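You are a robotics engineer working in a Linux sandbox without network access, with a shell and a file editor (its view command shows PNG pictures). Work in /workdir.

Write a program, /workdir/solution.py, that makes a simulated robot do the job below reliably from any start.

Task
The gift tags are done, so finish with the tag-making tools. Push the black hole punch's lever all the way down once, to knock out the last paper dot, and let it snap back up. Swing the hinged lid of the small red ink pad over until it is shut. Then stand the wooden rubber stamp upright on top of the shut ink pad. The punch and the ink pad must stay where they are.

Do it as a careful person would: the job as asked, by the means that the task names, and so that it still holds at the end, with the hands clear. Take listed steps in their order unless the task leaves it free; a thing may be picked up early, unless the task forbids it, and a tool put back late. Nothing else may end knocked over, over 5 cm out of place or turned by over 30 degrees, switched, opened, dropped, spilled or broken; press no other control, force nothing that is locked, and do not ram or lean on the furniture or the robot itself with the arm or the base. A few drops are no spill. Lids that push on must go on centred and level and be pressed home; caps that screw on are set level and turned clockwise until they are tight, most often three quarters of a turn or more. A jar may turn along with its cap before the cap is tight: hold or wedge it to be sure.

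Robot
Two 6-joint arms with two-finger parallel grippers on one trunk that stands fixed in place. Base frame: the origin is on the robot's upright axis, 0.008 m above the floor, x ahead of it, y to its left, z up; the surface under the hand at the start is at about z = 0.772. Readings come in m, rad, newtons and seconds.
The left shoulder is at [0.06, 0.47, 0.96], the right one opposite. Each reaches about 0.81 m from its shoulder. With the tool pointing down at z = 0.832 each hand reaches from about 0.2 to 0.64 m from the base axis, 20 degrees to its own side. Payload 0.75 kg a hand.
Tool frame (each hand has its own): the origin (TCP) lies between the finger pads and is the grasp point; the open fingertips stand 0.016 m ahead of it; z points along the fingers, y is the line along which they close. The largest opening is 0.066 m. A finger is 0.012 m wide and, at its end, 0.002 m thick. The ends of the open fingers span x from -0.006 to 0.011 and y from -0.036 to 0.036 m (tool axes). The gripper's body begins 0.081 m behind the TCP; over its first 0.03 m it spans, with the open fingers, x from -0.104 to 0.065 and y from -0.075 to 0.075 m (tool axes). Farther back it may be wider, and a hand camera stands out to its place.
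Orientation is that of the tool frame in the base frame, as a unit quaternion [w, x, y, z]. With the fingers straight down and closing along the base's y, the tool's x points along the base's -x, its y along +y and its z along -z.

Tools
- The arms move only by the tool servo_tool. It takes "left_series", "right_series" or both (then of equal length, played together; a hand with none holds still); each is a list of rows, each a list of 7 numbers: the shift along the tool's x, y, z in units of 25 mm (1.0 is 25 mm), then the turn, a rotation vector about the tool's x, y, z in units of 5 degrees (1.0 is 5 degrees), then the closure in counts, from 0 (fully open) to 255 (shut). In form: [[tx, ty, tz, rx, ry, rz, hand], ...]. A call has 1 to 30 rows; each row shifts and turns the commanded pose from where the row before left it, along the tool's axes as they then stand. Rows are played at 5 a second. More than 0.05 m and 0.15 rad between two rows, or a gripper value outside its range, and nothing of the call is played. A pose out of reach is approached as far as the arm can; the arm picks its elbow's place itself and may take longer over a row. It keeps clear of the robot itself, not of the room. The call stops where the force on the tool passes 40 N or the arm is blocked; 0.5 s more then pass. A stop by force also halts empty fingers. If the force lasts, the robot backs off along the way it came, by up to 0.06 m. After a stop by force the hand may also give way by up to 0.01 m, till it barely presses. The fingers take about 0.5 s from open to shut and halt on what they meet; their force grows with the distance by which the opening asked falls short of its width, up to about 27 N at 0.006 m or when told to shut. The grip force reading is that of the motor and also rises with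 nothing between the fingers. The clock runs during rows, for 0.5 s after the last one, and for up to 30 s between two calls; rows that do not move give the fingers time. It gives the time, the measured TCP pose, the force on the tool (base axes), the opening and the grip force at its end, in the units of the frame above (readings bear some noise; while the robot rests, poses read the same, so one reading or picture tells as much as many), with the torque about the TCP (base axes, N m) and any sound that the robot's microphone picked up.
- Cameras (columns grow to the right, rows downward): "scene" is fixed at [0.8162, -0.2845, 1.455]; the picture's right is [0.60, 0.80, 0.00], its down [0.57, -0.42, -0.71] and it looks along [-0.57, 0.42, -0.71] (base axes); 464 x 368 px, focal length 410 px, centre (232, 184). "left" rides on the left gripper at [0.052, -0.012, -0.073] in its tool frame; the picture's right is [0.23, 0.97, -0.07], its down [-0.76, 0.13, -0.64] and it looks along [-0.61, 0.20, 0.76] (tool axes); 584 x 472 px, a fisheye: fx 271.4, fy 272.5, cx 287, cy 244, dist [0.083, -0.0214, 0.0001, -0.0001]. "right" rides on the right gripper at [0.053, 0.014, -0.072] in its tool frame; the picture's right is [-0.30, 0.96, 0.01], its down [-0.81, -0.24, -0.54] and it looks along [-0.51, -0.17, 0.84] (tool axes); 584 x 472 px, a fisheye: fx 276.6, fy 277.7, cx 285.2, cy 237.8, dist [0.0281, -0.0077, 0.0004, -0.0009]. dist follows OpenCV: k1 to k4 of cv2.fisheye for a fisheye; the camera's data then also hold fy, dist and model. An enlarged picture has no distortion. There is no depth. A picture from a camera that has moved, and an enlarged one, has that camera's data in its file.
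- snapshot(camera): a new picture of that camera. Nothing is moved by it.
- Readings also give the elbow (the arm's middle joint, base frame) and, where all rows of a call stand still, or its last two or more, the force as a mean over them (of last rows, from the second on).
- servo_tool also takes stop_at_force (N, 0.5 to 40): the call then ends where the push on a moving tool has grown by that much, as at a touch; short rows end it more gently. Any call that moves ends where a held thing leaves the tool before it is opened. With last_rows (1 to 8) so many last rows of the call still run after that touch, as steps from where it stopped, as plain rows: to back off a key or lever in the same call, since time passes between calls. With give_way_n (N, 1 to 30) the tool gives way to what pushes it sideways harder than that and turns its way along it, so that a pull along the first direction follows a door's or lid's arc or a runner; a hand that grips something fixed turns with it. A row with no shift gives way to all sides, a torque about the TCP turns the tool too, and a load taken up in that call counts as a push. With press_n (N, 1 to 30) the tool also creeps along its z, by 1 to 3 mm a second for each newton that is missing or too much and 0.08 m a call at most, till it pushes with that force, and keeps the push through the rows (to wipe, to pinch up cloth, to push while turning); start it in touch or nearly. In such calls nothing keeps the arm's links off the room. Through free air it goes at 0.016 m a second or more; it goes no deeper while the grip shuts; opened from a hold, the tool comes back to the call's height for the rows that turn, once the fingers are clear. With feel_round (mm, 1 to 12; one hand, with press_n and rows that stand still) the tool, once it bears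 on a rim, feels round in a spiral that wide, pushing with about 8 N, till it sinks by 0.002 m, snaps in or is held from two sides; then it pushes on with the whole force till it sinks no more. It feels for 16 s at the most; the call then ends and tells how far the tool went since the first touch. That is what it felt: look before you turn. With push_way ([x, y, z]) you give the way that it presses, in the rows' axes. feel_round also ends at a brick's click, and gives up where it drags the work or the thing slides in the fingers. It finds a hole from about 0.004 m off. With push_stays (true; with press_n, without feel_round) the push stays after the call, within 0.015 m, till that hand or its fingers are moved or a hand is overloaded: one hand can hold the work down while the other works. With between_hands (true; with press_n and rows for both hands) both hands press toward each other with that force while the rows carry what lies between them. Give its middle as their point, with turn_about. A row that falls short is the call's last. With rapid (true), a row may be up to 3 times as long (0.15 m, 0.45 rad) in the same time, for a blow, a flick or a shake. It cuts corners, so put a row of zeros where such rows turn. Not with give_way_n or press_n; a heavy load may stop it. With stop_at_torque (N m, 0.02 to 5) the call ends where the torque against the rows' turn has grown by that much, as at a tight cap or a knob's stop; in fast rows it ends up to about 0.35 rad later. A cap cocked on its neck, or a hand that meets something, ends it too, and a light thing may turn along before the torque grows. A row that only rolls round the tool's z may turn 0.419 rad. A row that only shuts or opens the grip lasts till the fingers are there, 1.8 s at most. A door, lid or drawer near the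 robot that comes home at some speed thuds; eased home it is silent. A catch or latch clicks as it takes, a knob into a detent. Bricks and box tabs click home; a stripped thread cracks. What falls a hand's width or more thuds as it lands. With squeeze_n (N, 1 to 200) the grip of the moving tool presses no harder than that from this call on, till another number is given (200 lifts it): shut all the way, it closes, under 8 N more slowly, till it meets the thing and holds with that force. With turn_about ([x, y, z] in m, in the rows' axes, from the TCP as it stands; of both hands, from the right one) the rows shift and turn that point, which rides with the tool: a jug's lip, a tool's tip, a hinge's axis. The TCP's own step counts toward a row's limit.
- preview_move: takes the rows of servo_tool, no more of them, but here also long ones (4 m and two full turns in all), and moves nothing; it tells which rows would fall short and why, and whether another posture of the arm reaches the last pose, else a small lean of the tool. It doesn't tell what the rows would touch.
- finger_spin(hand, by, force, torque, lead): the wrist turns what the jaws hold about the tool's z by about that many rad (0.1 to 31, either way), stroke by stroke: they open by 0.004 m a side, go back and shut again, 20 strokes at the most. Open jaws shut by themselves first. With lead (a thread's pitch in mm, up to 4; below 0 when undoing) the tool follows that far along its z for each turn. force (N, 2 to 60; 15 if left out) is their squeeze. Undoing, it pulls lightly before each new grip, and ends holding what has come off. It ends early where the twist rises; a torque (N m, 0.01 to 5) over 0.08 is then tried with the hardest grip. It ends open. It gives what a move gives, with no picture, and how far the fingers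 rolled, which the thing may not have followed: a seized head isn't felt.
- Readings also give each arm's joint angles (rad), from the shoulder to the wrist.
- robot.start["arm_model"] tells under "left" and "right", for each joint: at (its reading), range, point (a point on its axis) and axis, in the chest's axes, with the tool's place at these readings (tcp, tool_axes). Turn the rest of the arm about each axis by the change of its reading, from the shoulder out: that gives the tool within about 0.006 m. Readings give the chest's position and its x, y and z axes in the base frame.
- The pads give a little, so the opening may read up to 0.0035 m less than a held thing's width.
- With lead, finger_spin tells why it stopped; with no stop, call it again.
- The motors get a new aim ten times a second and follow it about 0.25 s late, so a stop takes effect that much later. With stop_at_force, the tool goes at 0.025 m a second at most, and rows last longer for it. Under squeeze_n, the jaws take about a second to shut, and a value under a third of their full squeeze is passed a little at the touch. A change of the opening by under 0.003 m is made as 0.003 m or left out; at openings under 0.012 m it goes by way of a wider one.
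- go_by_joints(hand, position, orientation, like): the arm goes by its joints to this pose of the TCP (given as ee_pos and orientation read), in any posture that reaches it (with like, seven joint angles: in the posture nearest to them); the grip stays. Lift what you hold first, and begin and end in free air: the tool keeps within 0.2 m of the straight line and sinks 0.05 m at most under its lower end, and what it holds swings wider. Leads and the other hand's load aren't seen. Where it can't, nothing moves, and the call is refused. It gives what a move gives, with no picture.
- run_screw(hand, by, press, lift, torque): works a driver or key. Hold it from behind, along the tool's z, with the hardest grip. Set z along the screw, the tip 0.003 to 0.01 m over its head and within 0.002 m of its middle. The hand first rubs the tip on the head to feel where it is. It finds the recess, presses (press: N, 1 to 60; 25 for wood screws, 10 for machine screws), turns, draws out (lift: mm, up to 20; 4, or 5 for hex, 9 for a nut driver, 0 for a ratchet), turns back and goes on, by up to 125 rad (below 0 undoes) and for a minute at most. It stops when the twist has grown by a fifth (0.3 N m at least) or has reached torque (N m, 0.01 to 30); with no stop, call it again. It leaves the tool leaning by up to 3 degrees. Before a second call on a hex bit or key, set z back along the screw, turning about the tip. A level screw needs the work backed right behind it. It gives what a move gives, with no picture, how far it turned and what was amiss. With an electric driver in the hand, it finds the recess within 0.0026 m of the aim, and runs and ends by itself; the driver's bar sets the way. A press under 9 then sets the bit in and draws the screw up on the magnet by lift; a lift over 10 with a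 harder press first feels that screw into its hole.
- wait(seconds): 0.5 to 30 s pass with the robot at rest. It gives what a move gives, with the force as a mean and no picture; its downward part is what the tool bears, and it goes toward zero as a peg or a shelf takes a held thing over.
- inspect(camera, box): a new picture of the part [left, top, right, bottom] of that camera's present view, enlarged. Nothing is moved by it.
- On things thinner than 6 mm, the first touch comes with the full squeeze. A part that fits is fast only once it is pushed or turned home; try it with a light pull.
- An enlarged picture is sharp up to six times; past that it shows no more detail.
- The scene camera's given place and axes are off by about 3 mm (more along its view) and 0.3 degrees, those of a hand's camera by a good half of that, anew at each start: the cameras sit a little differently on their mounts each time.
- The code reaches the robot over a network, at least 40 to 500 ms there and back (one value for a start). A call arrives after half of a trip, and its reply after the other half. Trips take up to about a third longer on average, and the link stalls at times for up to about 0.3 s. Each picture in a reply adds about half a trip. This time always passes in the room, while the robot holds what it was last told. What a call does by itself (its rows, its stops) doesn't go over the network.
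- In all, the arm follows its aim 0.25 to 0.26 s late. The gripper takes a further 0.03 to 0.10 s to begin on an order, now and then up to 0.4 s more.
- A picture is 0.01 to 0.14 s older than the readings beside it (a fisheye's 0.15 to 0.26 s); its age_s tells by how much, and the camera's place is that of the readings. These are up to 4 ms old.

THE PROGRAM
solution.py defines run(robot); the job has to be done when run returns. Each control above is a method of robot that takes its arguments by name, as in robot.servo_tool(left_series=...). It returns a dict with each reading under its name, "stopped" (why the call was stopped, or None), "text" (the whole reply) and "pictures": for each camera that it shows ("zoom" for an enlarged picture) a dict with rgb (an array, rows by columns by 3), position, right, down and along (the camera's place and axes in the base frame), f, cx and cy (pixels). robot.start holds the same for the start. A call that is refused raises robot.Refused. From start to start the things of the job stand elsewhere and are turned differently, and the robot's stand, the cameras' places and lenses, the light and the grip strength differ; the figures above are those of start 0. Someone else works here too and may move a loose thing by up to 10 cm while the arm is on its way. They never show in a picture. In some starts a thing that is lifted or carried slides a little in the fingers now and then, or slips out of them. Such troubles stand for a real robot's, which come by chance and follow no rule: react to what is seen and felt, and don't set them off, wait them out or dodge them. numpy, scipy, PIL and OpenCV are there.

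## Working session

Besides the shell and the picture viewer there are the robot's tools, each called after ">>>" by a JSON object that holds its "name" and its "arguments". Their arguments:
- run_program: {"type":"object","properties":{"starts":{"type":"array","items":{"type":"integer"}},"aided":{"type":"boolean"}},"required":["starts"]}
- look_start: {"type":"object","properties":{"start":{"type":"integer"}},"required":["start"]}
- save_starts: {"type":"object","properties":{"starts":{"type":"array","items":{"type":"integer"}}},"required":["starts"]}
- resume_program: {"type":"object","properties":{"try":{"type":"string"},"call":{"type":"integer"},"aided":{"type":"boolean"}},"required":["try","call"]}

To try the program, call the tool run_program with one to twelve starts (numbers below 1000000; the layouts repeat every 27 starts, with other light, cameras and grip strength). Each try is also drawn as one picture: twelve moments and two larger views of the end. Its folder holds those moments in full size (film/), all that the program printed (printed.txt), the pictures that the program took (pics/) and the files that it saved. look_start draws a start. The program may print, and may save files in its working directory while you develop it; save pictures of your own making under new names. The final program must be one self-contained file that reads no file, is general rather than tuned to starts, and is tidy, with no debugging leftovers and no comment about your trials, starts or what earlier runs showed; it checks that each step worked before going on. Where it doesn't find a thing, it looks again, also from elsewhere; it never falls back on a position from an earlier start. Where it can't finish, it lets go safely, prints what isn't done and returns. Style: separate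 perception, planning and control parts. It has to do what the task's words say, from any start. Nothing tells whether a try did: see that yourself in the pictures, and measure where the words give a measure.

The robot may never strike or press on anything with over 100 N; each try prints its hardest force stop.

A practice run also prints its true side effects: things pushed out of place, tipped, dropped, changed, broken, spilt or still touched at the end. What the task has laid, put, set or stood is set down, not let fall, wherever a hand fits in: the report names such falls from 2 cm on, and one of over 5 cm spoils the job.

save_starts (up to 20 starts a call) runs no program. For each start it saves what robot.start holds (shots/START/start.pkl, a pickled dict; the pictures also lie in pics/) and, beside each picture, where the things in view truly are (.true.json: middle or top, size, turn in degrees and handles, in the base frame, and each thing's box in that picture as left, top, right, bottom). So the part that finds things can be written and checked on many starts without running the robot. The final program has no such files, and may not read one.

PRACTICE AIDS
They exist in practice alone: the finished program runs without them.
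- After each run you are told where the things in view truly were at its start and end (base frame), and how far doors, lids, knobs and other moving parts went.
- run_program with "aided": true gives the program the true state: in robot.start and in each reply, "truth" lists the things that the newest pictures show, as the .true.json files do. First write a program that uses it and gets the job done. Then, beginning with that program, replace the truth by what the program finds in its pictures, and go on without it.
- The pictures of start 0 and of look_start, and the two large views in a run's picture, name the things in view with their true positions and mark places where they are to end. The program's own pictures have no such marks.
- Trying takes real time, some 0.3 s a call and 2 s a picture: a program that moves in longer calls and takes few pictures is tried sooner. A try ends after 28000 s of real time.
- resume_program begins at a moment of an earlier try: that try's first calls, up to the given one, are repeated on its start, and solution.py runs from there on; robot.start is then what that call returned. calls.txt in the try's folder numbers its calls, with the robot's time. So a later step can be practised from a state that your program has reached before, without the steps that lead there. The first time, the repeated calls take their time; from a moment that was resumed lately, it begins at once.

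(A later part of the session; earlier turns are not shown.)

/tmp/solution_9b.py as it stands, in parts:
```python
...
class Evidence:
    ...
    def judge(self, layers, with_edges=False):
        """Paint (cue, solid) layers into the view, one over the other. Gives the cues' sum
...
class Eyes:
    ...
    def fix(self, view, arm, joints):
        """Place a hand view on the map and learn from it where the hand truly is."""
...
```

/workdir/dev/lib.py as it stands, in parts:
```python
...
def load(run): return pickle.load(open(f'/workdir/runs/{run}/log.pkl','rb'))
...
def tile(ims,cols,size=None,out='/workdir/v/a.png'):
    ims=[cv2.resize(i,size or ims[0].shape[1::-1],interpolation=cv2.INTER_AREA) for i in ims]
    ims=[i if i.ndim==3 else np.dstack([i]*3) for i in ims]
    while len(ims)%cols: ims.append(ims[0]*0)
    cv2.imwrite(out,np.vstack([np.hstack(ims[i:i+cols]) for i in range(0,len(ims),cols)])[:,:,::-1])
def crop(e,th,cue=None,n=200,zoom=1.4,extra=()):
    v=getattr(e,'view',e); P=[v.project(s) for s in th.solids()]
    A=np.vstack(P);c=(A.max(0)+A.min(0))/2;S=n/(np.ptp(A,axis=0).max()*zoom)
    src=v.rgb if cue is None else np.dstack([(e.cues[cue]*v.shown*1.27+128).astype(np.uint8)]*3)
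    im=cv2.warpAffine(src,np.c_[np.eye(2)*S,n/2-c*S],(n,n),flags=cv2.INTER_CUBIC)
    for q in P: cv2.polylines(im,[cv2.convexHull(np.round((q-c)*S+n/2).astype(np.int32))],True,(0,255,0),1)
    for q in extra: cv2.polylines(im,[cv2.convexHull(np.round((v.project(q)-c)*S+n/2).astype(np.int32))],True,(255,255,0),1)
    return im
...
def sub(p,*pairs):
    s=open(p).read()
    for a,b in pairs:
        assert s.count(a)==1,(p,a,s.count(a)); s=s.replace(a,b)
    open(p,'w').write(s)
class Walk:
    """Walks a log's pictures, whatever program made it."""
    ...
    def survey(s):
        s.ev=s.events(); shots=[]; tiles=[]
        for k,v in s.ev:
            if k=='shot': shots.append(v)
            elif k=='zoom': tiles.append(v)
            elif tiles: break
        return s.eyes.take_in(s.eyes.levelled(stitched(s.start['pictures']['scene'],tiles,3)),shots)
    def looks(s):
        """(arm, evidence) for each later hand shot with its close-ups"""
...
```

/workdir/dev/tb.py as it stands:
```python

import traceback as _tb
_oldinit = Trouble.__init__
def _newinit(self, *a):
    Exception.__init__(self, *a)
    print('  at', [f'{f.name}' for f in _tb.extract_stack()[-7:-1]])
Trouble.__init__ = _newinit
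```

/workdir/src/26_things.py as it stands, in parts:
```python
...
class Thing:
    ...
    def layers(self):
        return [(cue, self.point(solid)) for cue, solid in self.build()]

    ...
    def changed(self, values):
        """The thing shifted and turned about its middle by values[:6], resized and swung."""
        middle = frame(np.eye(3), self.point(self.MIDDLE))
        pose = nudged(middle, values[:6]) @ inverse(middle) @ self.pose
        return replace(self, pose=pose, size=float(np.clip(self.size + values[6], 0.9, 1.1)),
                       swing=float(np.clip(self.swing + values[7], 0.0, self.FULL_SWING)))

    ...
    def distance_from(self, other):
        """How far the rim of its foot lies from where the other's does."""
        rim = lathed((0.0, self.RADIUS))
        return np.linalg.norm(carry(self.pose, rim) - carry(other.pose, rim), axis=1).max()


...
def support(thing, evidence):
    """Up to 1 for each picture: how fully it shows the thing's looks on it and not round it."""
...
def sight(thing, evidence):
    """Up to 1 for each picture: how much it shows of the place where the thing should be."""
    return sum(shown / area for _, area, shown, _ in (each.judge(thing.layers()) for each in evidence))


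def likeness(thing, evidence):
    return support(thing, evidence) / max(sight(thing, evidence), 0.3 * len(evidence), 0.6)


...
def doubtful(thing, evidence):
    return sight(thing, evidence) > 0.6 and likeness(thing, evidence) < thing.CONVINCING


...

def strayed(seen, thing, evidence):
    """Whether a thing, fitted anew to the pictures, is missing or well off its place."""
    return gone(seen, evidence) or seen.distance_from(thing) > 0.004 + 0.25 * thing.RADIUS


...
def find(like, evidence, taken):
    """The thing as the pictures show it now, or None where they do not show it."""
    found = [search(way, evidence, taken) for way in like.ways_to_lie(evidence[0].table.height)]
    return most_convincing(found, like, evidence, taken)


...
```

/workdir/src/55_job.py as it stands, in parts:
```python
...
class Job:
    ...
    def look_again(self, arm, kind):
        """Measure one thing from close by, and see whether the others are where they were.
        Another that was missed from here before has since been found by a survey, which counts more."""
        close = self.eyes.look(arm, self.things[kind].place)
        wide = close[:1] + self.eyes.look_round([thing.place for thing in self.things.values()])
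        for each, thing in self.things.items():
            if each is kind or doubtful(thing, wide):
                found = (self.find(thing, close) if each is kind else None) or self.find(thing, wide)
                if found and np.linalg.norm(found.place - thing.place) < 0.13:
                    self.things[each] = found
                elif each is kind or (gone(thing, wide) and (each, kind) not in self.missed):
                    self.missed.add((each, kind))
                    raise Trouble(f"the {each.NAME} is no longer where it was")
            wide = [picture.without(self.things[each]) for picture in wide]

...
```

View /workdir/runs/068_start5410/film.png

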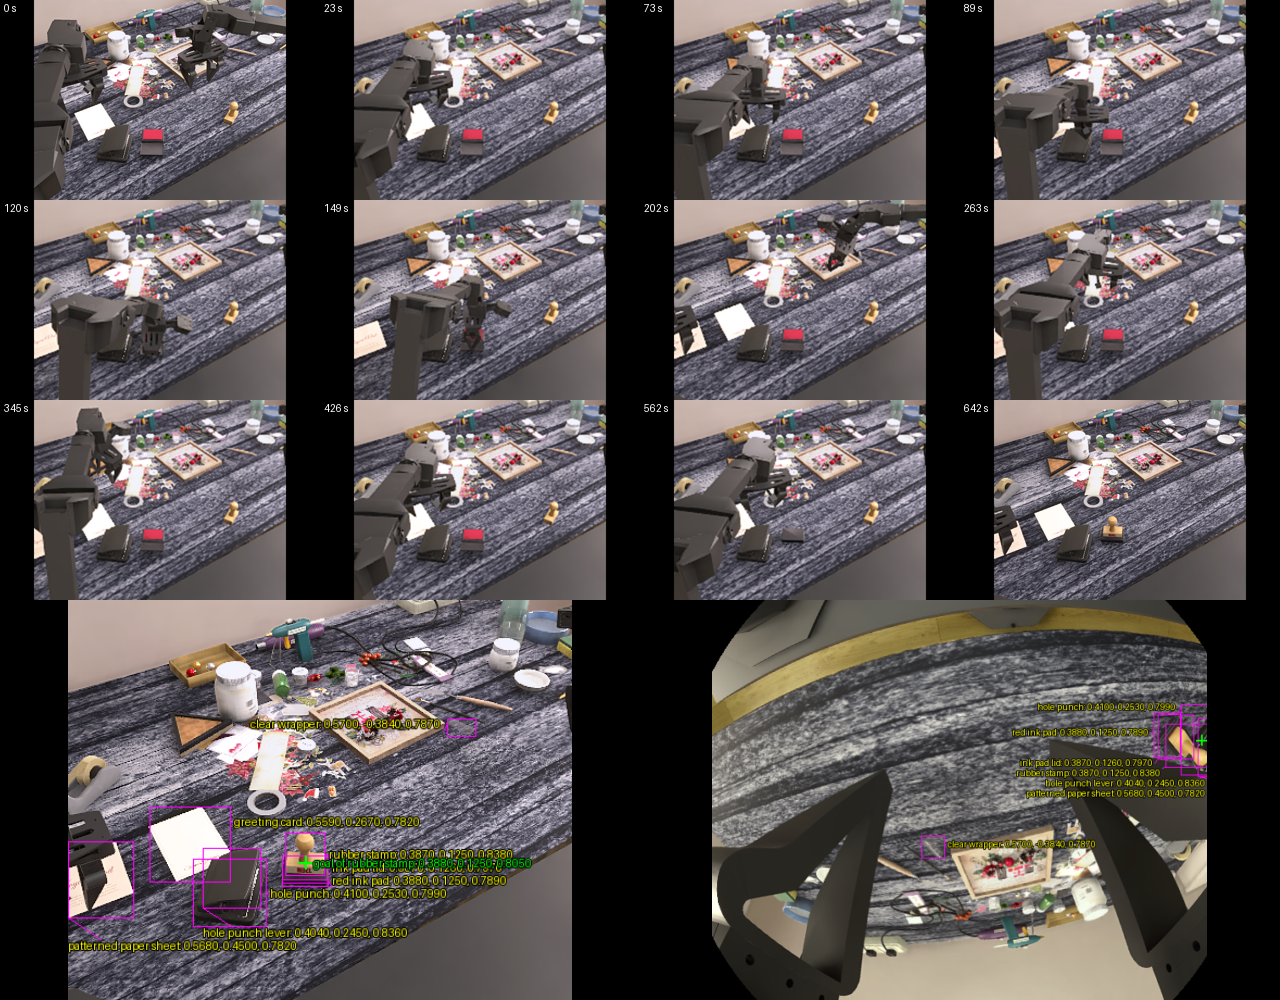

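```bash
cd /workdir && bash dev/final.sh && cat > dev/an61.py <<'E'
import sys; sys.path.insert(0,'/workdir/dev')
from lib import *
w=Walk('069_start5410'); ev=w.survey(); ims=[]; out=[]
for arm,ev in w.looks():
    if len(ev)==3:
        n=[n for n in w.notes if n[0] in('done','plan')][-1]; T={k:k(*n[-1][k.NAME]) for k in (Punch,Pad,Stamp)}
        pad=T[Pad]; f=find(pad,ev[:2],[T[Punch]])
        print(w.i,arm.side,n[:2],'swing %.2f'%pad.swing,'like',round(likeness(pad,ev[:2]),2),[(round(support(pad,[e]),2),round(sight(pad,[e]),2)) for e in ev],f and round(f.distance_from(pad)*1000,1))
        out.append((T,ev))
pickle.dump(out,open('/tmp/l5410.pkl','wb'))
T,ev=out[2]
tile([cv2.resize(e.view.rgb,(400,400)) for e in ev]+[crop(e,T[Pad],None,400,2) for e in ev]+[crop(e,T[Pad],'black',400,2) for e in ev],3)
E
export OMP_NUM_THREADS=1 OPENBLAS_NUM_THREADS=1; python dev/an61.py; cat src/24_cues.py
```

```text
35 left ('plan', 'hole punch') swing 0.00 like 0.67 [(np.float64(0.51), np.float64(0.84)), (np.float64(0.42), np.float64(0.54)), (np.float64(0.61), np.float64(1.0))] 0.5
56 left ('plan', 'ink pad') swing 0.00 like 0.7 [(np.float64(0.66), np.float64(0.98)), (np.float64(0.34), np.float64(0.44)), (np.float64(0.31), np.float64(0.44))] 0.3
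80 left ('done', 'pinch_lid') swing 0.35 like 0.46 [(np.float64(0.28), np.float64(0.37)), (np.float64(0.0), np.float64(0.0)), (np.float64(0.0), np.float64(0.0))] 167.9
111 left ('done', 'survey') swing 0.50 like 0.4 [(np.float64(0.24), np.float64(0.33)), (np.float64(0.0), np.float64(0.0)), (np.float64(0.0), np.float64(0.0))] 166.2
142 left ('done', 'survey') swing 0.50 like 0.39 [(np.float64(0.24), np.float64(0.32)), (np.float64(0.0), np.float64(0.0)), (np.float64(0.0), np.float64(0.0))] 166.3
173 left ('done', 'survey') swing 0.50 like 0.4 [(np.float64(0.24), np.float64(0.32)), (np.float64(0.0), np.float64(0.0)), (np.float64(0.0), np.float64(0.0))] 166.4
204 left ('plan', 'ink pad') swing 0.50 like 0.62 [(np.float64(0.57), np.float64(0.93)), (np.float64(0.01), np.float64(0.0)), (np.float64(0.01), np.float64(0.0))] 0.5
264 right ('plan', 'rubber stamp') swing 3.14 like 0.0 [(np.float64(0.0), np.float64(0.0)), (np.float64(0.0), 0.0), (np.float64(0.58), np.float64(1.0))] None
# ======================================================================================
# Perception: the things
# ======================================================================================

def colours(rgb, bare):
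    """Red over green, red over blue, and brightness, as logarithms against the bare table's."""
    red, green, blue = (np.log(blur(channel.astype(np.float32), 0.6) + 12) for channel in cv2.split(rgb))
    tints = [red - green, red - blue]
    table = np.column_stack([layer[bare | (bare.sum() < 500)][::5] for layer in (green, *tints)])
    shades = np.array([np.median(part, axis=0) for part in np.array_split(table[table[:, 0].argsort()], 10)])[4:]
    for tint, usual in zip(tints, shades.T[1:]):
        tint -= by_strips(partial(np.interp, xp=shades[:, 0], fp=usual), green)
    return *tints, green - shades[0, 0]


def red_cue(over_green, over_blue, _):
    return (np.minimum(over_green, over_blue + 0.1) - 0.42) / 0.1


def wood_cue(over_green, over_blue, brightness, cover, exposed, lookalike):
    least = np.interp(exposed[..., 0], [60, 170, 245], [0.30, 0.22, 0.07]) + 0.3 * np.clip(0.1 - brightness, 0, 0.6)
    warm = np.minimum((over_blue / least - 1) / 0.3, (0.55 - over_green) / 0.1)
    glaring = np.where(exposed.min(axis=2) > 200, 0.5 * cover, -1)
    return np.minimum(np.maximum(warm, glaring), 1 - lookalike)


def black_cue(over_green, over_blue, brightness, cover):
    return np.minimum.reduce([cover, (0.75 - brightness) / 0.2, (0.4 - over_green) / 0.1, (0.65 - over_blue) / 0.1])


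def cues_in(view, table):
    """What each pixel says, in per cent, for or against each of the colours that the things have."""
    cover, over_table, lookalike = table.cover(view)
    cover *= view.shown * over_table
    colour = colours(view.rgb, cover < -0.5)

    def graded(cue, *more):
        return (100 * np.clip(by_strips(cue, *colour, *more), -1, 1) * over_table).astype(np.int8)

    return {"red": graded(red_cue), "black": graded(black_cue, cover),
            "wood": graded(wood_cue, cover, view.exposed, lookalike)}


def edges_in(rgb):
    """The squares and product of a picture's slopes, against those round about."""
    tensor = np.zeros(rgb.shape, np.float32)
    for channel in cv2.split(rgb):
        logs = blur(np.log(channel.astype(np.float32) + 20), 0.8)
        slopes = [cv2.Sobel(logs, cv2.CV_32F, *order, scale=0.125) for order in ((1, 0), (0, 1))]
        for i, (first, second) in enumerate(itertools.combinations_with_replacement(slopes, 2)):
            tensor[..., i] += first * second / 3
    tensor /= (blur(tensor[..., 0] + tensor[..., 2], 4) + 0.012 ** 2)[..., None]
    return tensor


class Evidence:
    """What a view says for or against a thing being in some place."""

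    def __init__(self, view, table):
        self.view, self.table = view, table
        self.cues, self.edges = cues_in(view, table), edges_in(view.rgb)

    def without(self, thing):
        """The same evidence, less the pixels that a thing which is already found may fill."""
        rest = copy(self)
        rest.view = copy(self.view)
        rest.view.shown = self.view.shown.copy()
        rest.view.hide(thing.solids())
        return rest

    def votes_at(self, cue, cells):
        return sample(self.cues[cue] * self.view.shown, by_strips(self.view.project, cells))

    def judge(self, layers, with_edges=False):
        """Paint (cue, solid) layers into the view, one over the other. Gives the cues' sum
        over them, their area, the part of it that tells anything, and how well they lie on edges."""
        outlines = [cv2.convexHull(self.view.project(solid).astype(np.float32))[:, 0] for _, solid in layers]
        corners = np.vstack(outlines)
        size = np.array(self.view.shown.shape[::-1])
        low = np.clip(corners.min(axis=0) - 3, 0, size).astype(int)
        high = np.clip(corners.max(axis=0) + 4, 0, size).astype(int)
        if np.any(high <= low) or np.ptp(corners) > 4000:
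            return 0.0, 1.0, 0.0, 0.0
        window = np.s_[low[1]:high[1], low[0]:high[0]]
        cues = sorted({cue for cue, _ in layers})
        painted = np.zeros((high - low)[::-1], np.uint8)
        for (cue, _), outline in zip(layers, outlines):
            cv2.fillConvexPoly(painted, np.round((outline - low) * 16).astype(np.int32), 1 + cues.index(cue), shift=4)
        shown = painted * self.view.shown[window]
        votes = np.concatenate([self.cues[cue][window][shown == 1 + i] for i, cue in enumerate(cues)])
        area = max(np.count_nonzero(painted), 1, *map(cv2.contourArea, outlines))
        on_edges = self.outline_support(outlines, painted, low) if with_edges else 0.0
        return votes.sum() / 100, area, np.count_nonzero(votes), on_edges

    def outline_support(self, outlines, painted, low):
        starts = np.vstack(outlines)
        sides = np.vstack([np.roll(outline, -1, axis=0) for outline in outlines]) - starts
        lengths = np.linalg.norm(sides, axis=1) + 1e-6
        ends = np.cumsum(lengths)
        stations = (np.arange(400) + 0.5) * ends[-1] / 400
        side = np.searchsorted(ends, stations)
        along = (sides / lengths[:, None])[side]
        pixels = (starts[side] + along * (stations - ends[side] + lengths[side])[:, None])[None]
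        borders = cv2.morphologyEx(painted, cv2.MORPH_GRADIENT, np.ones((3, 3), np.uint8))
        outer = sample(borders, pixels - low)[0] > 0
        xx, xy, yy = sample(self.edges, pixels)[0].T * sample(self.view.shown, pixels)
        lengthwise = np.abs(xx * along[:, 0] ** 2 + 2 * xy * along[:, 0] * along[:, 1] + yy * along[:, 1] ** 2)
        support = np.clip(np.sqrt(np.abs(xx + yy - lengthwise)) - 1.5 * np.sqrt(lengthwise), -0.2, 2.5)
        return float(support[outer].sum() / max(outer.sum(), 1))
```

View /workdir/v/a.png

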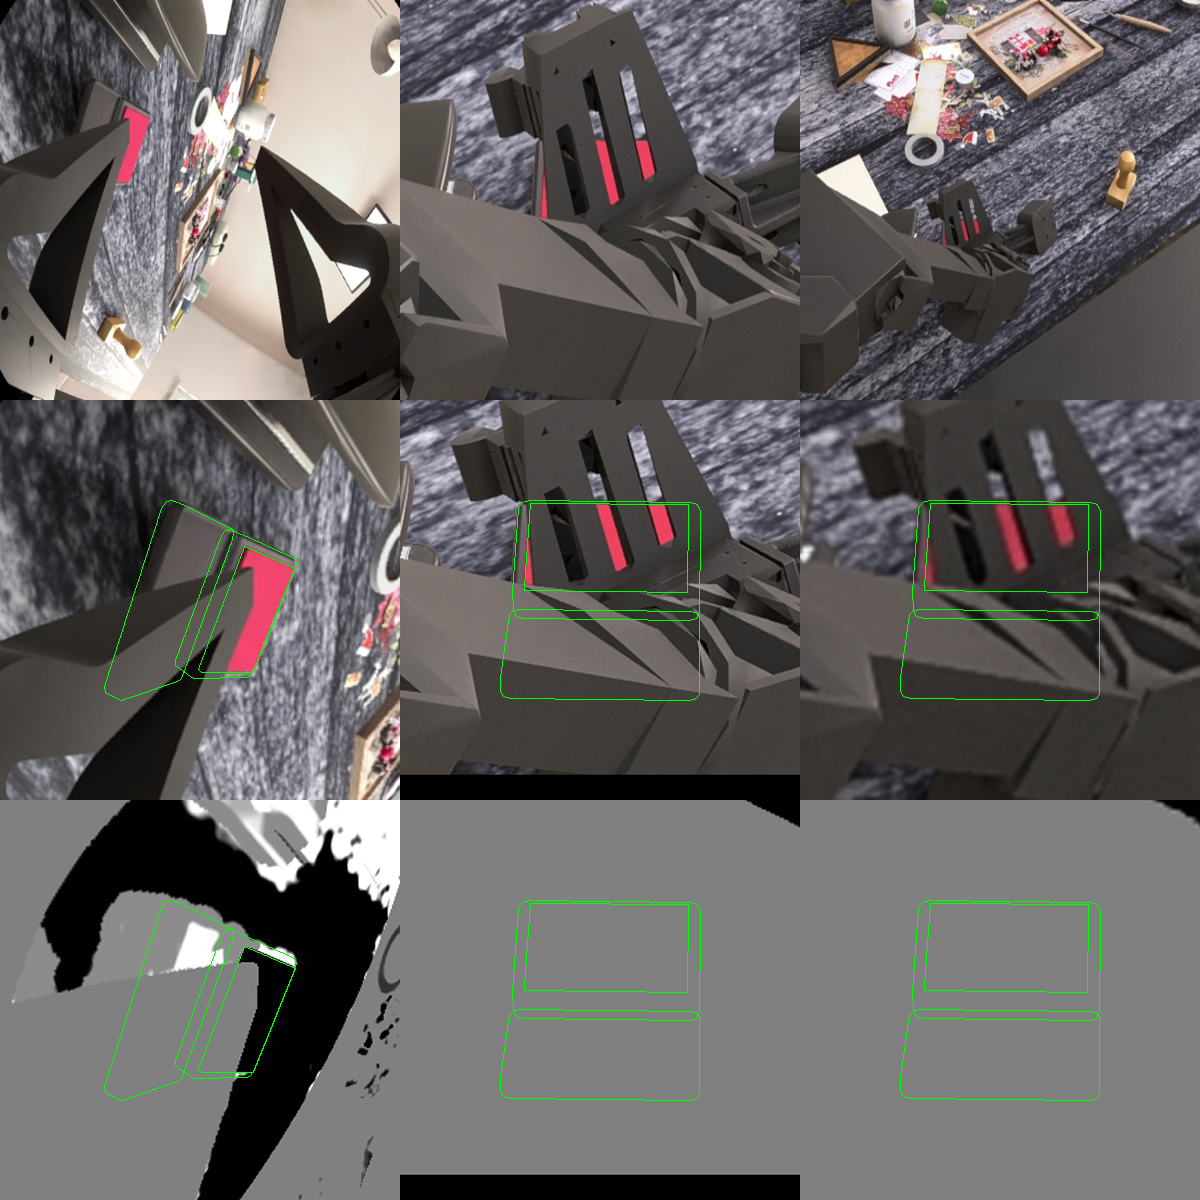

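```bash
cd /workdir && cat src/30_plan.py
```

```text
# ======================================================================================
# Planning
# ======================================================================================

@lru_cache(maxsize=8)
def hand_points(opening):
    """Points on the hand in tool axes, and which of them belong to the fingers."""
    points = np.vstack([edge_points(solid, 0.012) for solid in hand_solids(opening)])
    return points, points[:, 2] > -0.06


@lru_cache(maxsize=4)
def finger_end(sign, opening):
    """Points on the end of one finger, in tool axes."""
    return edge_points(finger_solid(sign, opening)[:8], 0.001)


class Room:
    """What a hand has to keep clear of: the table, the robot's stand, the clutter at
    the table's back, and the given solids."""

    def __init__(self, height, solids=()):
        self.height = height
        fixed = [PLATFORM, block((0.70, 1.2), (-1, 1), (0, 1.6))]
        self.bodies = [(solid.min(axis=0), solid.max(axis=0), np.unique(ConvexHull(solid).equations.round(5), axis=0))
                       for solid in [*fixed, *solids]]

    def gap(self, points):
        """The least distance of these points from the solids, up to 0.04 m."""
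        least = 0.04
        for low, high, faces in self.bodies:
            near = points[np.all((points > low - least) & (points < high + least), axis=1)]
            if len(near):
                least = min(least, (near @ faces[:, :3].T + faces[:, 3]).max(axis=1).min())
        return least

    def hand_gap(self, pose, opening):
        """The same for a hand, of which only the fingers may come down to the table."""
        own, fingers = hand_points(round(opening, 3))
        points = carry(pose, own)
        return min(self.gap(points), points[~fingers, 2].min() - self.height)


def route(start, goal, pose_of, room, opening):
    """Postures that lead from one posture to another, rising or drawing back from what is in the way."""
    def gap(joints):
        pose = pose_of(joints)
        return min(room.hand_gap(pose, opening), pose[2, 3] - room.height - 0.045)

    def free(first, second):
        count = int(np.abs(second - first).max() / 0.03) + 2
        return all(gap(joints) >= enough for joints in np.linspace(first, second, count))

    detours = [np.zeros(6)] + [size * np.array([0, -1, bend, 0, 0, 0])
                               for size in (0.12, 0.25, 0.45) for bend in (0.5, 1.4)]
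    for slack in (0.9, 0.5):
        least = min(0.035, gap(start), gap(goal))
        enough = min(slack * least, least - 0.002)
        outs, ins = ([step for step in detours if free(end, end + step)] for end in (start, goal))
        for out, back in sorted(itertools.product(outs, ins), key=lambda pair: np.abs(pair).sum()):
            if free(start + out, goal + back):
                return [start + out] * bool(out.any()) + [goal + back] * bool(back.any()) + [goal]
    raise Trouble("there is no free way for the arm")


def rest_posture(linkage, scene_picture):
    """A posture drawn back from the table that hides little of it from the scene camera."""
    work = block(np.linspace(0.30, 0.62, 17), np.linspace(-0.32, 0.32, 33), [TABLE_GUESS])

    def left_in_view(joints):
        view = View(scene_picture)
        view.hide(linkage.solids(joints, FULL_OPENING, linkage.pose(joints)))
        return sample(view.shown, view.project(work)[None]).sum()

    places = [(0.25, 0.30), (0.29, 0.39), (0.30, 0.47), (0.18, 0.27)]
    postures = [linkage.solve(frame(tool_axes(0, 0.1), [x, y * linkage.sign, 1.04])) for x, y in places]
    return max((joints for joints in postures if joints is not None), key=left_in_view)


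def viewpoints(linkage, round_number):
    """Postures from which a hand's camera overlooks its half of the table; others each round."""
    shift = [-0.015 * (round_number % 3), -0.04 * (round_number % 2), 0.01 * (round_number % 4)]
    spots = [((0.34, 0.10, 0.99), 0.0, 0.2), ((0.49, 0.13, 0.95), -0.7, 0.35), ((0.52, 0.25, 0.97), -1.3, 0.15),
             ((0.41, 0.26, 0.98), -0.2, 0.1)]
    poses = [frame(tool_axes(heading * linkage.sign, lean), np.add(place, shift) * [1, linkage.sign, 1])
             for place, heading, lean in spots]
    return [joints for joints in map(linkage.solve, poses) if joints is not None]


@dataclass
class Move:
    """One way to do a step: `path` gives the tool's poses for the thing as it lies."""

    arm: object
    path: object
    merit: float


def reachable(linkage, poses):
    joints = None
    for pose in poses:
        before, joints = joints, linkage.solve(pose, joints)
        if joints is None or joints[4] < 0.25 or (before is not None and np.abs(joints - before).max() > 1.2):
            return False
    return True


def ranked(moves, thing, rooms, opening):
    """The moves that are in reach and have room, the best first; tight and far ones lose merit.
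    `rooms` holds one room for the whole path, or one for each of its poses."""
    waiting, rated = sorted(moves, key=lambda move: move.merit), []
    while waiting or rated:
        if rated and (not waiting or rated[-1].merit >= waiting[-1].merit):
            move = rated.pop()
            if reachable(move.arm.linkage, move.path(thing)):
                yield move
            continue
        move = waiting.pop()
        poses, gap = move.path(thing), 0.02
        stretch = max(map(move.arm.linkage.stretch, poses))
        for pose, room in zip(poses, itertools.cycle(rooms)):
            gap = min(gap, room.hand_gap(pose, opening)) if gap > 0 and stretch < Linkage.REACH else 0.0
        if gap > 0:
            strain = 3 * (1 - gap / 0.02) ** 2 + 3 * max(1 - gap / 0.005, 0) + (max(stretch - 0.53, 0) / 0.04) ** 3
            rated.append(replace(move, merit=move.merit - strain))
            rated.sort(key=lambda move: move.merit)


def press_path(axes, punch):
    """Shut fingers: high over the lever's handle, just over it, and with the lever down."""
    top, bottom = punch.handle(0.0), punch.handle(punch.FULL_SWING)
    bottom[:2] += 0.3 * (top - bottom)[:2]
    return [tool_at(axes, fingertip(1, 0.0), place) for place in (top + 0.06 * UP, top + 0.008 * UP, bottom)]


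def press_moves(arms, punch):
    for arm, lean, roll in itertools.product(arms, np.arange(6) * 0.12, (0.0, 0.7, -0.7)):
        axes = tool_axes(bearing(punch.place - arm.linkage.shoulder), lean, roll)
        yield Move(arm, partial(press_path, axes), -2 * lean - 0.1 * abs(roll))


def pinch_grip(along, axes):
    """In the pad's axes: the tool across the flat lid, with just the thin end of one finger in
    the gap at the hinge. Also how far the other finger reaches below the lid's rim."""
    grip = tool_at(axes, fingertip(1, 0.0), [along, (Pad.LID_START + Pad.LID_END) / 2, 0.0])
    own = np.vstack([finger_end(sign, Pad.LID_END - Pad.LID_START) for sign in (1, -1)])
    _, y, z = carry(grip, own).T
    inner, thick = y < grip[1, 3], own[:, 2] < 0.012
    rise = Pad.CASE[:, 2].max() - z[inner & thick].min()
    return shifted(grip, rise * UP), Pad.PIVOT[2] - rise - z[~inner].min()


def pinch_path(grip, swing, pad):
    """Fingers ajar: high over the lid, just over it, at the gap, and down in it; then
    round the hinge with the lid between them, half way and the whole swing; out and away."""
    height = Pad.PIVOT[2] - carry(grip, SHUT_TIP)[:, 2].min()
    poses = [shifted(grip, [0, 0.001, z]) for z in (0.06, height + 0.006, height - 0.002)]
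    poses.append(shifted(grip, [0, 0.002, 0]))
    poses += [hinged(pad.PIVOT, share * swing) @ grip for share in (0.5, 1.0)]
    poses += [shifted(poses[-1], lift * UP - back * poses[-1][:3, 2]) for lift, back in ((0.003, 0.01), (0.025, 0.03))]
    return [pad.pose @ pose for pose in poses]


def pinch_moves(arms, swing):
    leans = np.radians(np.arange(-50, 51, 5))
    ways = itertools.product((0.0, 0.014, -0.014, 0.028, -0.028), (0.0, np.pi), leans, (-0.1, -0.05, 0.0))
    for along, heading, lean, tilt in ways:
        grip, overlap = pinch_grip(along, turn([tilt, 0, 0]) @ tool_axes(heading, lean))
        merit = -1.5 * abs(lean) - 10 * abs(along) - 8 * (tilt + 0.1) - 500 * max(0.006 - overlap, 0.0)
        if overlap > 0.0025:
            yield from (Move(arm, partial(pinch_path, grip, swing), merit) for arm in arms)


def rock_path(pose, angle, _):
    """The tool tipped across its fingers' width, about their ends."""
    return [pose, pose @ tool_at(turn([0, angle, 0]), fingertip(1, 0.0), fingertip(1, 0.0))]


# The lid's swings along its path, and the places in that path that have a name.
LID_STATIONS = np.radians([15, 30, 45, 62, 80, 95, 109, 121, 134, 149, 164, 177])
BESIDE, DOWN, UNDER, FREED, TIPPED, LEANING, HOME = 2, 3, 4, 7, 11, 13, 16


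def lid_swing_at(station):
    return LID_STATIONS[station - UNDER - 1]


def lid_path(edge, inward, skew, lean, finger, pad):
    """One open finger, leaning like a ramp. It comes from above to BESIDE the lid's edge, goes
    DOWN and UNDER it, and round the hinge till the lid is FREED, TIPPED, LEANING and HOME."""
    axes = pad.pose[:3, :3] @ tool_axes(inward + skew, lean, -finger * np.pi / 2)

    def pose(depth, swing, height=None):
        """The fingertip so deep behind the lid; without a height, the finger touches the lid's back."""
        lid = pad.pose @ hinged(pad.PIVOT, swing)
        tool = tool_at(axes, fingertip(finger, FULL_OPENING), carry(lid, edge + depth * level(inward)))
        if height is None:
            x, y, z = carry(inverse(lid) @ tool, finger_end(finger, FULL_OPENING)).T
            height = pad.LID_GAP - z[(np.abs(x) < pad.LID_SIDE) & (y < pad.LID_END)].max(initial=0.0)
        return shifted(tool, height * lid[:3, 2])

    below = 0.0025 - min(0.02 * np.sin(pad.swing), 0.009)
    bite = (pad.LID_GAP - 0.0025) * np.tan(lean + FINGER_TAPER) + 0.0035
    poses = [shifted(pose(-0.008, pad.swing, below), lift * UP) for lift in (0.07, 0.035, 0.008, 0.0)]
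    poses.append(pose(bite, pad.swing, below))
    poses += [pose(np.interp(swing, [0.15, 0.85], [bite, 0.013]), swing)
              for swing in np.maximum(LID_STATIONS, pad.swing)]
    return poses + [shifted(poses[-1], 0.07 * UP)]


def lid_moves(arm, pad):
    edges = [([x, pad.LID_END, 0], -np.pi / 2, -4 * abs(x)) for x in (0.0, 0.022, -0.022)]
    edges += [([side * pad.LID_SIDE, y, 0], (1 + side) * np.pi / 2, 70 * (y - 0.08))
              for side in (1, -1) for y in (0.074, 0.069, 0.063)]
    ways = itertools.product(edges, np.radians([0, 15, -15, 30, -30, 45, -45]), np.radians([58, 51, 44, 36]), (1, -1))
    for (edge, inward, merit), skew, lean, finger in ways:
        path = partial(lid_path, np.array(edge), inward, skew, lean, finger)
        yield Move(arm, path, merit + 4 * (lean - 1.0) - skew ** 2)


def hold_path(heading, lean, roll, pad):
    """Shut fingers: from above onto the pad near its hinge; then over to its front, onto that, and away."""
    axes = pad.pose[:3, :3] @ tool_axes(heading, lean, roll)
    heights = SHUT_TIP @ axes[2]
    tip = SHUT_TIP[heights < heights.min() + 0.001].mean(axis=0)
    spots = [(0.0, 0.015), (np.clip(-0.05 * np.cos(heading), -0.026, 0.026), -0.016)]
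    rear, front = (tool_at(axes, tip, pad.point([x, y, pad.FELT[:, 2].max()])) for x, y in spots)
    if not pad.caught:
        rear = front
    away = 0.02 * UP - 0.05 * axes[:, 2]
    return [shifted(rear, away), shifted(rear, 0.008 * UP), rear,
            shifted(front, 0.008 * UP), front, shifted(front, away - 0.01 * UP)]


def hold_moves(arm, pad):
    ahead = bearing((pad.place - arm.linkage.shoulder) @ pad.pose[:3, :3])
    ways = itertools.product(range(-80, 81, 20), (20, 32, 42, 52), range(-135, 181, 45))
    for skew, lean, roll in map(np.radians, ways):
        path = partial(hold_path, ahead + skew, lean, roll)
        yield Move(arm, path, -1.5 * (lean - 0.35) - 0.2 * skew ** 2 - 0.1 * abs(roll))


def lid_merit(lift, hold, release):
    """The later the holding hand can let go, the better."""
    return lift.merit + (hold.merit - 1.5 * (LEANING - release) ** 2 if hold else 0.0)


def swept_lid(pad, first, last):
    swings = np.maximum(np.linspace(first, last, 5), pad.swing)
    return [np.vstack([replace(pad, swing=swing).solids()[-1] for swing in swings])]


def swept_hand(poses, opening=FULL_OPENING):
    return [np.vstack([carry(pose, solid) for pose in poses]) for solid in hand_solids(opening)]


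def pick_path(grip, stamp):
    """Open fingers: drawn back from the stamp, near it and round it. The grip is given in the stamp's axes."""
    pose = stamp.pose @ grip
    return [shifted(pose, share * (0.02 * UP - 0.045 * pose[:3, 2])) for share in (1.0, 0.5, 0.0)]


def grips_on(stamp):
    """The tool's axes, the place and the merit of each grip, in the stamp's axes: across the
    knob and, where the stamp has fallen over, also across its neck or an end of its block."""
    for heading, roll in itertools.product(np.radians(np.arange(0, 360, 15)), (0.0, np.pi)):
        for lean in np.radians([5, 20, 35, 48, 60, 72, 84] + [96, 108, 120] * stamp.lies):
            yield tool_axes(heading, lean, roll), stamp.KNOB, -lean - 0.1 * roll
            if stamp.lies and 1.0 < lean < 1.7:
                yield tool_axes(heading, lean, roll), stamp.NECK, -2.0
        for along, out in itertools.product((0.024, -0.024), [0.005, 0.016] * stamp.lies):
            end = np.array([along, -out * np.sin(heading), 0.01])
            yield tool_axes(heading, np.pi / 2, roll + np.pi / 2), end, -2.0 - 60 * out


def pick_moves(arms, stamp, opening):
    grasp_point = np.array([0.002, 0.0, 0.005 * stamp.lies])
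    tips, floor = [fingertip(sign, opening) for sign in (1, -1)], np.vstack(stamp.solids())[:, 2].min()
    for axes, place, merit in grips_on(stamp):
        grip = tool_at(axes, grasp_point, stamp.size * place)
        slant = abs((stamp.pose @ grip)[2, 1])
        if slant < 0.35 and carry(stamp.pose @ grip, tips)[:, 2].min() > floor + 0.003:
            yield from (Move(arm, partial(pick_path, grip), merit - 3 * slant) for arm in arms)


def carry_path(hand, goal, stamp):
    """The hand with the stamp in it: lifted a little, across, down at the goal, and away."""
    down = goal @ inverse(stamp.pose) @ hand
    height = max(down[2, 3] + 0.014, hand[2, 3] + (0.032 if stamp.lies else 0.02))
    lifted, over = (shifted(pose, (height - pose[2, 3]) * UP) for pose in (hand, down))
    across = [nudged(lifted, share * twist_between(lifted, over)) for share in np.linspace(0, 1, 8)]
    return across + [down, shifted(down, 0.02 * UP - 0.045 * down[:3, 2])]


def goals_on(pad):
    """Ways for the stamp to stand on the shut pad; lengthwise is best."""
    return [(frame(pad.pose[:3, :3] @ turn(yaw * UP), pad.point(pad.TOP)), -3 * np.sin(yaw) ** 2)
            for yaw in np.radians(np.arange(0, 360, 15))]


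class Planner:
    """Chooses the moves for the things as they lie. Each plan is a tuple that begins
    with its first move, or None where there is no way."""

    def __init__(self, arms, things, table):
        self.arms, self.table = arms, table
        self.punch, self.pad, self.stamp = things[Punch], things[Pad], things[Stamp]

    def room(self, things, solids=()):
        return Room(self.table.height, [*solids, *(solid for thing in things for solid in thing.solids())])

    def press(self):
        moves = ranked(press_moves(self.arms, self.punch), self.punch, [self.room([self.pad, self.stamp])], 0.0)
        return next(zip(moves), None)

    def pinch(self, mind_stamp=True):
        """The move with which one hand turns the flat lid out of its catch, and how far it swings the lid."""
        room = self.room([self.punch] + [self.stamp] * mind_stamp)
        plans = [(replace(move, merit=move.merit + merit), swing) for swing, merit in ((0.38, 0.0), (0.26, -1.0))
                 for move in itertools.islice(ranked(pinch_moves(self.arms, swing), self.pad, [room], AJAR_OPENING), 1)]
        return max(plans, key=lambda plan: plan[0].merit, default=None)

    def rocking(self, arm, pose):
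        """The farthest poses to which the hand can rock from this one, either way."""
        room = self.room([self.punch, self.stamp])
        ways = [[Move(arm, partial(rock_path, pose, sign * angle), 40 * angle) for angle in (0.08, 0.16, 0.24)]
                for sign in (1, -1)]
        return [move.path(self.pad)[-1] for moves in ways
                for move in itertools.islice(ranked(moves, self.pad, [room], AJAR_OPENING), 1)]

    def lid(self, mind_stamp=True, swing=None):
        """The move that swings the lid, the move with which the other hand holds the pad, and the
        place in the first one's path at which that hand lets go. A tipped lid needs no holding."""
        pad, others = replace(self.pad, swing=swing or self.pad.swing), [self.punch] + [self.stamp] * mind_stamp

        def clear_of(holds, things, early, late):
            return ranked(holds, pad, [self.room(things, early)] * 3 + [self.room(things, late)] * 3, 0.0)

        best, top = None, -np.inf
        for lifter, holder in (self.arms, self.arms[::-1]):
            lifts = list(itertools.islice(ranked(lid_moves(lifter, pad), pad, [self.room(others)], FULL_OPENING), 40))
            if lifts and pad.swing > lid_swing_at(TIPPED):
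                best, top = max((best, top), ((lifts[0], None, UNDER), lifts[0].merit), key=lambda pair: pair[1])
                continue
            for release in range(LEANING, TIPPED - 1, -1) if lifts else ():
                holds = list(clear_of(hold_moves(holder, pad), others, swept_lid(pad, 0.0, 0.9),
                                      swept_lid(pad, 0.8, lid_swing_at(release) + 0.07)))
                for lift in lifts:
                    if not holds or lid_merit(lift, holds[0], release) < top + 0.3:
                        break
                    poses = lift.path(pad)
                    early, late = swept_hand(poses[:FREED + 1]), swept_hand(poses[FREED:release + 1])
                    hold = next(clear_of(holds, [], early, late), None)
                    if hold and lid_merit(lift, hold, release) > top:
                        best, top = (lift, hold, release), lid_merit(lift, hold, release)
        return best

    def carry_stamp(self, stamp, goals):
        """The move that picks the stamp up, and the best of the (pose, merit) goals to which it can be taken."""
        room, room_with_stamp = self.room([self.punch, self.pad]), self.room([self.punch, self.pad, stamp])
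        body = np.vstack([edge_points(stamp.PARTS[0], 0.008), stamp.KNOB])
        opening, best, top = NARROW_OPENING if stamp.lies else FULL_OPENING, None, -np.inf
        for pick in ranked(pick_moves(self.arms, stamp, opening), stamp, [room_with_stamp], opening):
            if pick.merit < top + 0.1:
                break
            hand = pick.path(stamp)[-1]
            moves = [Move(pick.arm, partial(carry_path, hand, goal),
                          pick.merit + merit - 0.1 * turn_between(stamp.pose, goal)) for goal, merit in goals]
            for move in ranked([move for move in moves if move.merit > top], stamp, [room], FULL_OPENING):
                carried = [pose @ inverse(hand) @ stamp.pose for pose in move.path(stamp)]
                if move.merit > top and min(room.gap(carry(pose, body)) for pose in carried[1:-2]) > 0.003:
                    best, top = (pick, carried[-2]), move.merit
                    break
        return best

    def stamp_to_pad(self):
        return self.carry_stamp(self.stamp, goals_on(self.pad)) or self.stamp_to_free_spot()

    def stamp_to_free_spot(self, taken=()):
        """The stamp set down clear of the taken solids, where a new grip can bring it to the pad."""
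        room = self.room([self.punch, self.pad], taken)
        girth = lathed((0.01, 0.0), (0.01, 0.035), (0.04, 0.01), (0.075, 0.015))
        spots = [spot for spot in self.table.bare_spots() if spot[0] < 0.5 and room.gap(spot + girth) > 0.03]
        spots.sort(key=lambda spot: np.linalg.norm(spot - self.stamp.place) + 1.5 * abs(spot[1]))
        ways = self.stamp.ways_to_lie(self.table.height)[1:4 if self.stamp.lies else 2]
        for spot, way, yaw in itertools.product(spots[:6:2], ways, np.arange(8) * np.pi / 4):
            there = way.changed([*(spot - way.point(way.MIDDLE))[:2], 0, 0, 0, yaw, 0, 0])
            plan = self.carry_stamp(self.stamp, [(twin.pose, 0.0) for twin in there.twins()])
            if plan and self.carry_stamp(there, goals_on(self.pad)):
                return plan
        return None

    def lid_work(self, mind_stamp):
        """All the moves that shut the lid, and their merit together."""
        pinch, swing = (self.pad.caught and self.pinch(mind_stamp)) or (None, None)
        plan = self.lid(mind_stamp, swing)
        if not plan:
            return [], -np.inf
        merit = lid_merit(*plan) + (pinch.merit if pinch else -12.0 * self.pad.caught)
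        return [move for move in (pinch, *plan[:2]) if move], merit

    def stamp_aside(self):
        """The stamp put out of the way, if it cramps the hands at the lid."""
        _, cramped = self.lid_work(mind_stamp=True)
        if cramped > -7.0:
            return None
        moves, free = self.lid_work(mind_stamp=False)
        if not free > cramped + 2.0:
            return None
        return self.stamp_to_free_spot([solid for move in moves for solid in swept_hand(move.path(self.pad))])
```

```bash
cd /workdir && cat > dev/an62.py <<'E'
import sys; sys.path.insert(0,'/workdir/dev')
from lib import *
w=Walk('069_start5409'); ev=w.survey()
on=False
for k,v in w.ev:
    if k=='shot': w.eyes.fix(*v)
    if k=='note' and v[0]=='plan': print(w.i,v[1],[m if not isinstance(m,tuple) else (m[0],m[1],[np.round(a,2) for a in m[2] if np.size(a)<4]) for m in v[2] if np.size(m if not isinstance(m,tuple) else 1)<4]); T=v[3]
    if k=='note' and v[0]=='glide' and 75<w.i<115: print(w.i,v[1],v[2][:3,3]*1000,v[2][:3,2],v[4])
    if k=='note' and v[0]=='done': print(w.i,v[:2])
E
export OMP_NUM_THREADS=1 OPENBLAS_NUM_THREADS=1; python dev/an62.py; cat src/50_arm.py | sed -n 1,140p
```

```text
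27 ('done', 'survey')
31 hole punch [('left', np.float64(-0.0), [])]
46 ('done', 'press_lever')
54 ink pad [('right', np.float64(-1.25), [np.float64(0.38)]), 0.38]
78 right [398.49   2.66 858.48] [ 0.52  0.33 -0.79] 0.0
81 ('done', 'pinch_lid')
87 ink pad [('left', np.float64(-1.19), [array([-0.04,  0.07,  0.  ]), np.float64(0.0), np.float64(-0.26), np.float64(1.01), np.int64(-1)]), ('right', np.float64(-2.07), [np.float64(1.34), np.float64(0.91), np.float64(1.57)]), 13]
92 right [460.59 -61.71 814.03] [ 0.05  0.79 -0.62] 0.0
93 right [460.59 -61.71 806.03] [ 0.05  0.79 -0.62] 0.0
96 left [413.03  32.39 835.75] [ 0.84 -0.09 -0.53] 0.0
99 left [413.61  32.55 827.75] [ 0.84 -0.09 -0.53] 0.0
100 left [435.21  29.65 850.2 ] [ 0.84 -0.09 -0.53] 0.0
103 left [445.67 -35.52 868.11] [ 0.84 -0.09 -0.53] 0.0
105 right [ 457.91 -101.02  846.81] [ 0.05  0.79 -0.62] 0.0
106 left [411.93 -31.98 919.31] [ 0.84 -0.09 -0.53] 0.0
107 right [ 455.77 -132.47  901.44] [ 0.05  0.79 -0.62] 0.0
133 ('done', 'survey')
137 ink pad [('left', np.float64(0.02), [array([0.  , 0.08, 0.  ]), np.float64(-1.57), np.float64(0.0), np.float64(1.01), np.int64(1)]), None, 4]
157 ('done', 'swing_lid')
181 ('done', 'shut_lid')
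185 rubber stamp [('right', np.float64(-0.38), [])]
204 ('done', 'move_stamp')
# ======================================================================================
# Control
# ======================================================================================

INCHING, CREEPING, CAREFUL, BRISK = 0.004, 0.02, 0.05, 0.12


class Stopped(Trouble):
    """The robot has ended a move early."""


class Arm:
    """Drives one arm along joint paths, making up for its joints' sag and friction."""

    COMPLIANCE = np.array([0.005, 0.0036, 0.0014, 0.010, 0.007, 0.02])
    FRICTION = np.array([0.003, 0.003, 0.003, 0.002, 0.0035, 0.002])
    FRICTION_UNDER_LOAD = np.array([0.0, 0.0024, 0.001, 0.0, 0.0, 0.0])

    def __init__(self, robot, side):
        self.robot, self.side, self.partner = robot, side, self
        self.linkage = Linkage(robot.start, side)
        self.grip = OPEN
        self.take(robot.start)
        self.forget_aim()

    def forget_aim(self):
        self.goal, self.aim, self.aim_known, self.push = self.joints, self.joints, False, 0.0
        self.way, self.extra_lead = np.zeros(6), np.zeros((2, 6))

    def report(self, reply):
        """Pass a reply to both arms. A stop makes the robot drop the aims of both."""
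        for arm in (self, self.partner):
            arm.take(reply)
            if reply["stopped"]:
                arm.forget_aim()

    def take(self, reply):
        """Keep this arm's readings from a reply."""
        w, x, y, z = reply[f"{self.side}_orientation"]
        self.read_pose = frame(Rotation.from_quat([x, y, z, w]).as_matrix(), reply[f"{self.side}_ee_pos"])
        joints = np.array(reply[f"{self.side}_joint angles"])[MOVING_JOINTS]
        pose, jacobian = self.linkage.pose_and_jacobian(joints)
        self.joints = joints + np.linalg.lstsq(jacobian, twist_between(pose, self.read_pose), rcond=0.005)[0]
        self.opening = reply[f"{self.side}_grip_width"]
        self.force = np.array(reply.get(f"{self.side}_mean force", reply[f"{self.side}_force"]))

    def lead(self, joints, way, push):
        """How far each motor's aim has to lie from its joint to keep it moving this way
        while the fingers push down with so many newtons."""
        weight = self.linkage.gravity(joints)
        friction = self.FRICTION + self.FRICTION_UNDER_LOAD * np.abs(weight)
        load = weight + push * self.linkage.pose_and_jacobian(joints)[1][2]
        return way * friction - self.COMPLIANCE * load + np.where(way > 0, *self.extra_lead)

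    def regain_aim(self):
        """At the start and after a stop, let the robot's own joint move settle the motors' aim."""
        if self.aim_known:
            return
        aim = self.joints + self.lead(self.joints, np.zeros(6), 0.0)
        pose = self.linkage.pose(aim)
        x, y, z, w = Rotation.from_matrix(pose[:3, :3]).as_quat().tolist()
        reply = self.robot.go_by_joints(hand=self.side, position=pose[:3, 3].tolist(), orientation=[w, x, y, z],
                                        like=np.insert(aim, 2, 0.0).tolist())
        self.goal, self.aim, self.aim_known = self.joints, aim, True
        self.report(reply)

    def rows_between(self, first, second):
        """The rows that take the commanded pose from one motor aim to another."""
        step = inverse(self.linkage.pose(first)) @ self.linkage.pose(second)
        shift, rotation = step[:3, 3], turn_vector(step[:3, :3])
        if np.linalg.norm(shift) > 0.045 or np.linalg.norm(rotation) > 0.135:
            middle = (first + second) / 2
            return self.rows_between(first, middle) + self.rows_between(middle, second)
        return [(shift / 0.025).tolist() + (np.degrees(rotation) / 5).tolist() + [self.grip]]

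    def play(self, aims):
        """Send motor aims, five a second."""
        rows = [row for pair in zip([self.aim] + aims, aims) for row in self.rows_between(*pair)]
        self.aim = aims[-1]
        for first in range(0, len(rows), 30):
            try:
                reply = self.robot.servo_tool(**{f"{self.side}_series": rows[first:first + 30]})
                self.report(reply)
                reason = reply["stopped"] or ("out of reach" if "out of reach" in reply["text"] else None)
            except self.robot.Refused as refusal:
                reason = refusal
            if reason:
                self.forget_aim()
                raise Stopped(f"the {self.side} arm was stopped: {reason}")

    def follow(self, path, pace, push=0.0):
        """Move through these postures at a pace in metres a second and ease to a halt,
        while the downward push changes evenly to the given one."""
        stations = [(self.goal, self.way)]
        for goal in path:
            twist = twist_between(self.linkage.pose(self.goal), self.linkage.pose(goal))
            step = goal - self.goal
            length = max(np.linalg.norm(twist[:3]), 0.3 * np.linalg.norm(twist[3:]), 0.2 * np.abs(step).max())
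            count = int((length + 0.001 * abs(push - self.push) / len(path)) / (0.2 * pace)) + 1
            self.way = np.where(np.abs(step) > 0.001, np.sign(step), self.way)
            stations += [(joints, self.way) for joints in np.linspace(self.goal, goal, count + 1)[1:]]
            self.goal = goal
        pushes, self.push = np.linspace(self.push, push, len(stations)), push
        aims = [joints + self.lead(joints, way, push) for (joints, way), push in zip(stations, pushes)]
        self.play(aims[1:-1] + [aims[-1] + share * (aims[-2] - aims[-1]) for share in (0.4, 0.1, 0.0, 0.0)])

    def settle(self, tolerance):
        """Creep up to the goal, learning what lead the joints lack."""
        for _ in range(4):
            if np.linalg.norm(self.shortfall()) < tolerance:
                return
            lacking = np.clip(self.goal - self.joints, -0.01, 0.01)
            self.extra_lead = np.clip(self.extra_lead + 0.6 * lacking * [self.way > 0, self.way <= 0], -0.02, 0.02)
            self.way = np.where(np.abs(lacking) > 0.001, np.sign(lacking), self.way)
            self.follow([self.goal], CREEPING)

    def unlearn(self):
        """Drop the lead that was learnt in another posture, or against a thing in the way."""
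        self.extra_lead = np.zeros((2, 6))

    def shortfall(self):
        """From where the tool is to where it should be."""
        return self.linkage.pose(self.goal)[:3, 3] - self.read_pose[:3, 3]

    def ease(self):
        """Stop pushing."""
        if self.push:
            self.follow([self.goal], CAREFUL)

    def holds_stamp(self):
        return self.grip == SHUT and 0.008 < self.opening < Stamp.KNOB_WIDTH + 0.005

    def holds_lid(self):
        return self.grip >= NARROW and abs(self.opening - (Pad.LID_END - Pad.LID_START)) < 0.004

    def set_grip(self, closure):
        if closure != self.grip:
            self.grip = closure
            self.play([self.aim] * 3)
```

```bash
cd /workdir && python - <<'E'
import sys; sys.path.insert(0,'/workdir/dev')
from lib import *
sub('/workdir/src/26_things.py',
('''def strayed(seen, thing, evidence):''','''def glimpsed(thing, evidence):
    """Whether the thing is mostly hidden, while the rest of it shows just where it should."""
    agreement = sum(total / area for total, area, _, _ in (each.judge(thing.layers()) for each in evidence))
    return 0.1 < sight(thing, evidence) < min(0.6, 1.5 * agreement)


def strayed(seen, thing, evidence):'''))
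sub('/workdir/src/55_job.py',
("            if each is kind or doubtful(thing, wide):","            if (each is kind and not glimpsed(thing, close)) or doubtful(thing, wide):"))
E
python - <<'E'
import sys; sys.path.insert(0,'/workdir/dev')
from lib import *
out=pickle.load(open('/tmp/l5410.pkl','rb'))
for T,ev in out[2:7]:
    r=[]
    for d in [(0,0),(.003,0),(.01,0),(-.01,0),(0,.01),(0,-.01),(.02,0),(-.02,0),(0,.02),(0,-.02),(.05,0),(-.05,0),(0,.05),(0,-.05)]:
        t=T[Pad].changed([*d,0,0,0,0,0,0]); e=ev[:2]
        a=sum(x/y for x,y,_,_ in (q.judge(t.layers()) for q in e))
        r.append('%.2f/%.2f%s'%(a,sight(t,e),'*' if glimpsed(t,e) else ' '))
    print(*r)
E
bash dev/mk.sh dev/dbg.py dev/tb.py
```

```text
0.21/0.37  0.20/0.40  0.09/0.46  0.11/0.29  0.04/0.47  0.09/0.29  -0.06/0.54  0.05/0.21  -0.12/0.57  -0.00/0.23  -0.65/0.79  -0.02/0.12  -0.48/0.91  -0.23/0.32 
0.20/0.33  0.16/0.35  0.02/0.41  0.08/0.25  0.01/0.43  0.07/0.23  -0.17/0.50  0.05/0.21  -0.14/0.55  -0.02/0.16  -0.64/0.76  -0.03/0.14  -0.43/0.93  -0.22/0.26 
0.20/0.32  0.17/0.35  0.02/0.41  0.08/0.24  0.02/0.43  0.07/0.23  -0.17/0.50  0.05/0.20  -0.14/0.54  -0.03/0.17  -0.65/0.77  -0.02/0.13  -0.42/0.92  -0.23/0.27 
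0.20/0.32  0.16/0.35  0.02/0.41  0.08/0.25  0.02/0.43  0.07/0.23  -0.17/0.50  0.05/0.20  -0.14/0.54  -0.03/0.17  -0.64/0.77  -0.02/0.13  -0.42/0.92  -0.23/0.27 
0.64/0.93  0.60/0.94  0.37/0.96  0.41/0.89  0.35/0.97  0.42/0.91  0.01/0.99  0.18/0.87  0.17/1.00  0.13/0.90  -0.86/1.00  -0.41/0.88  -0.32/0.95  -0.69/1.00 
```

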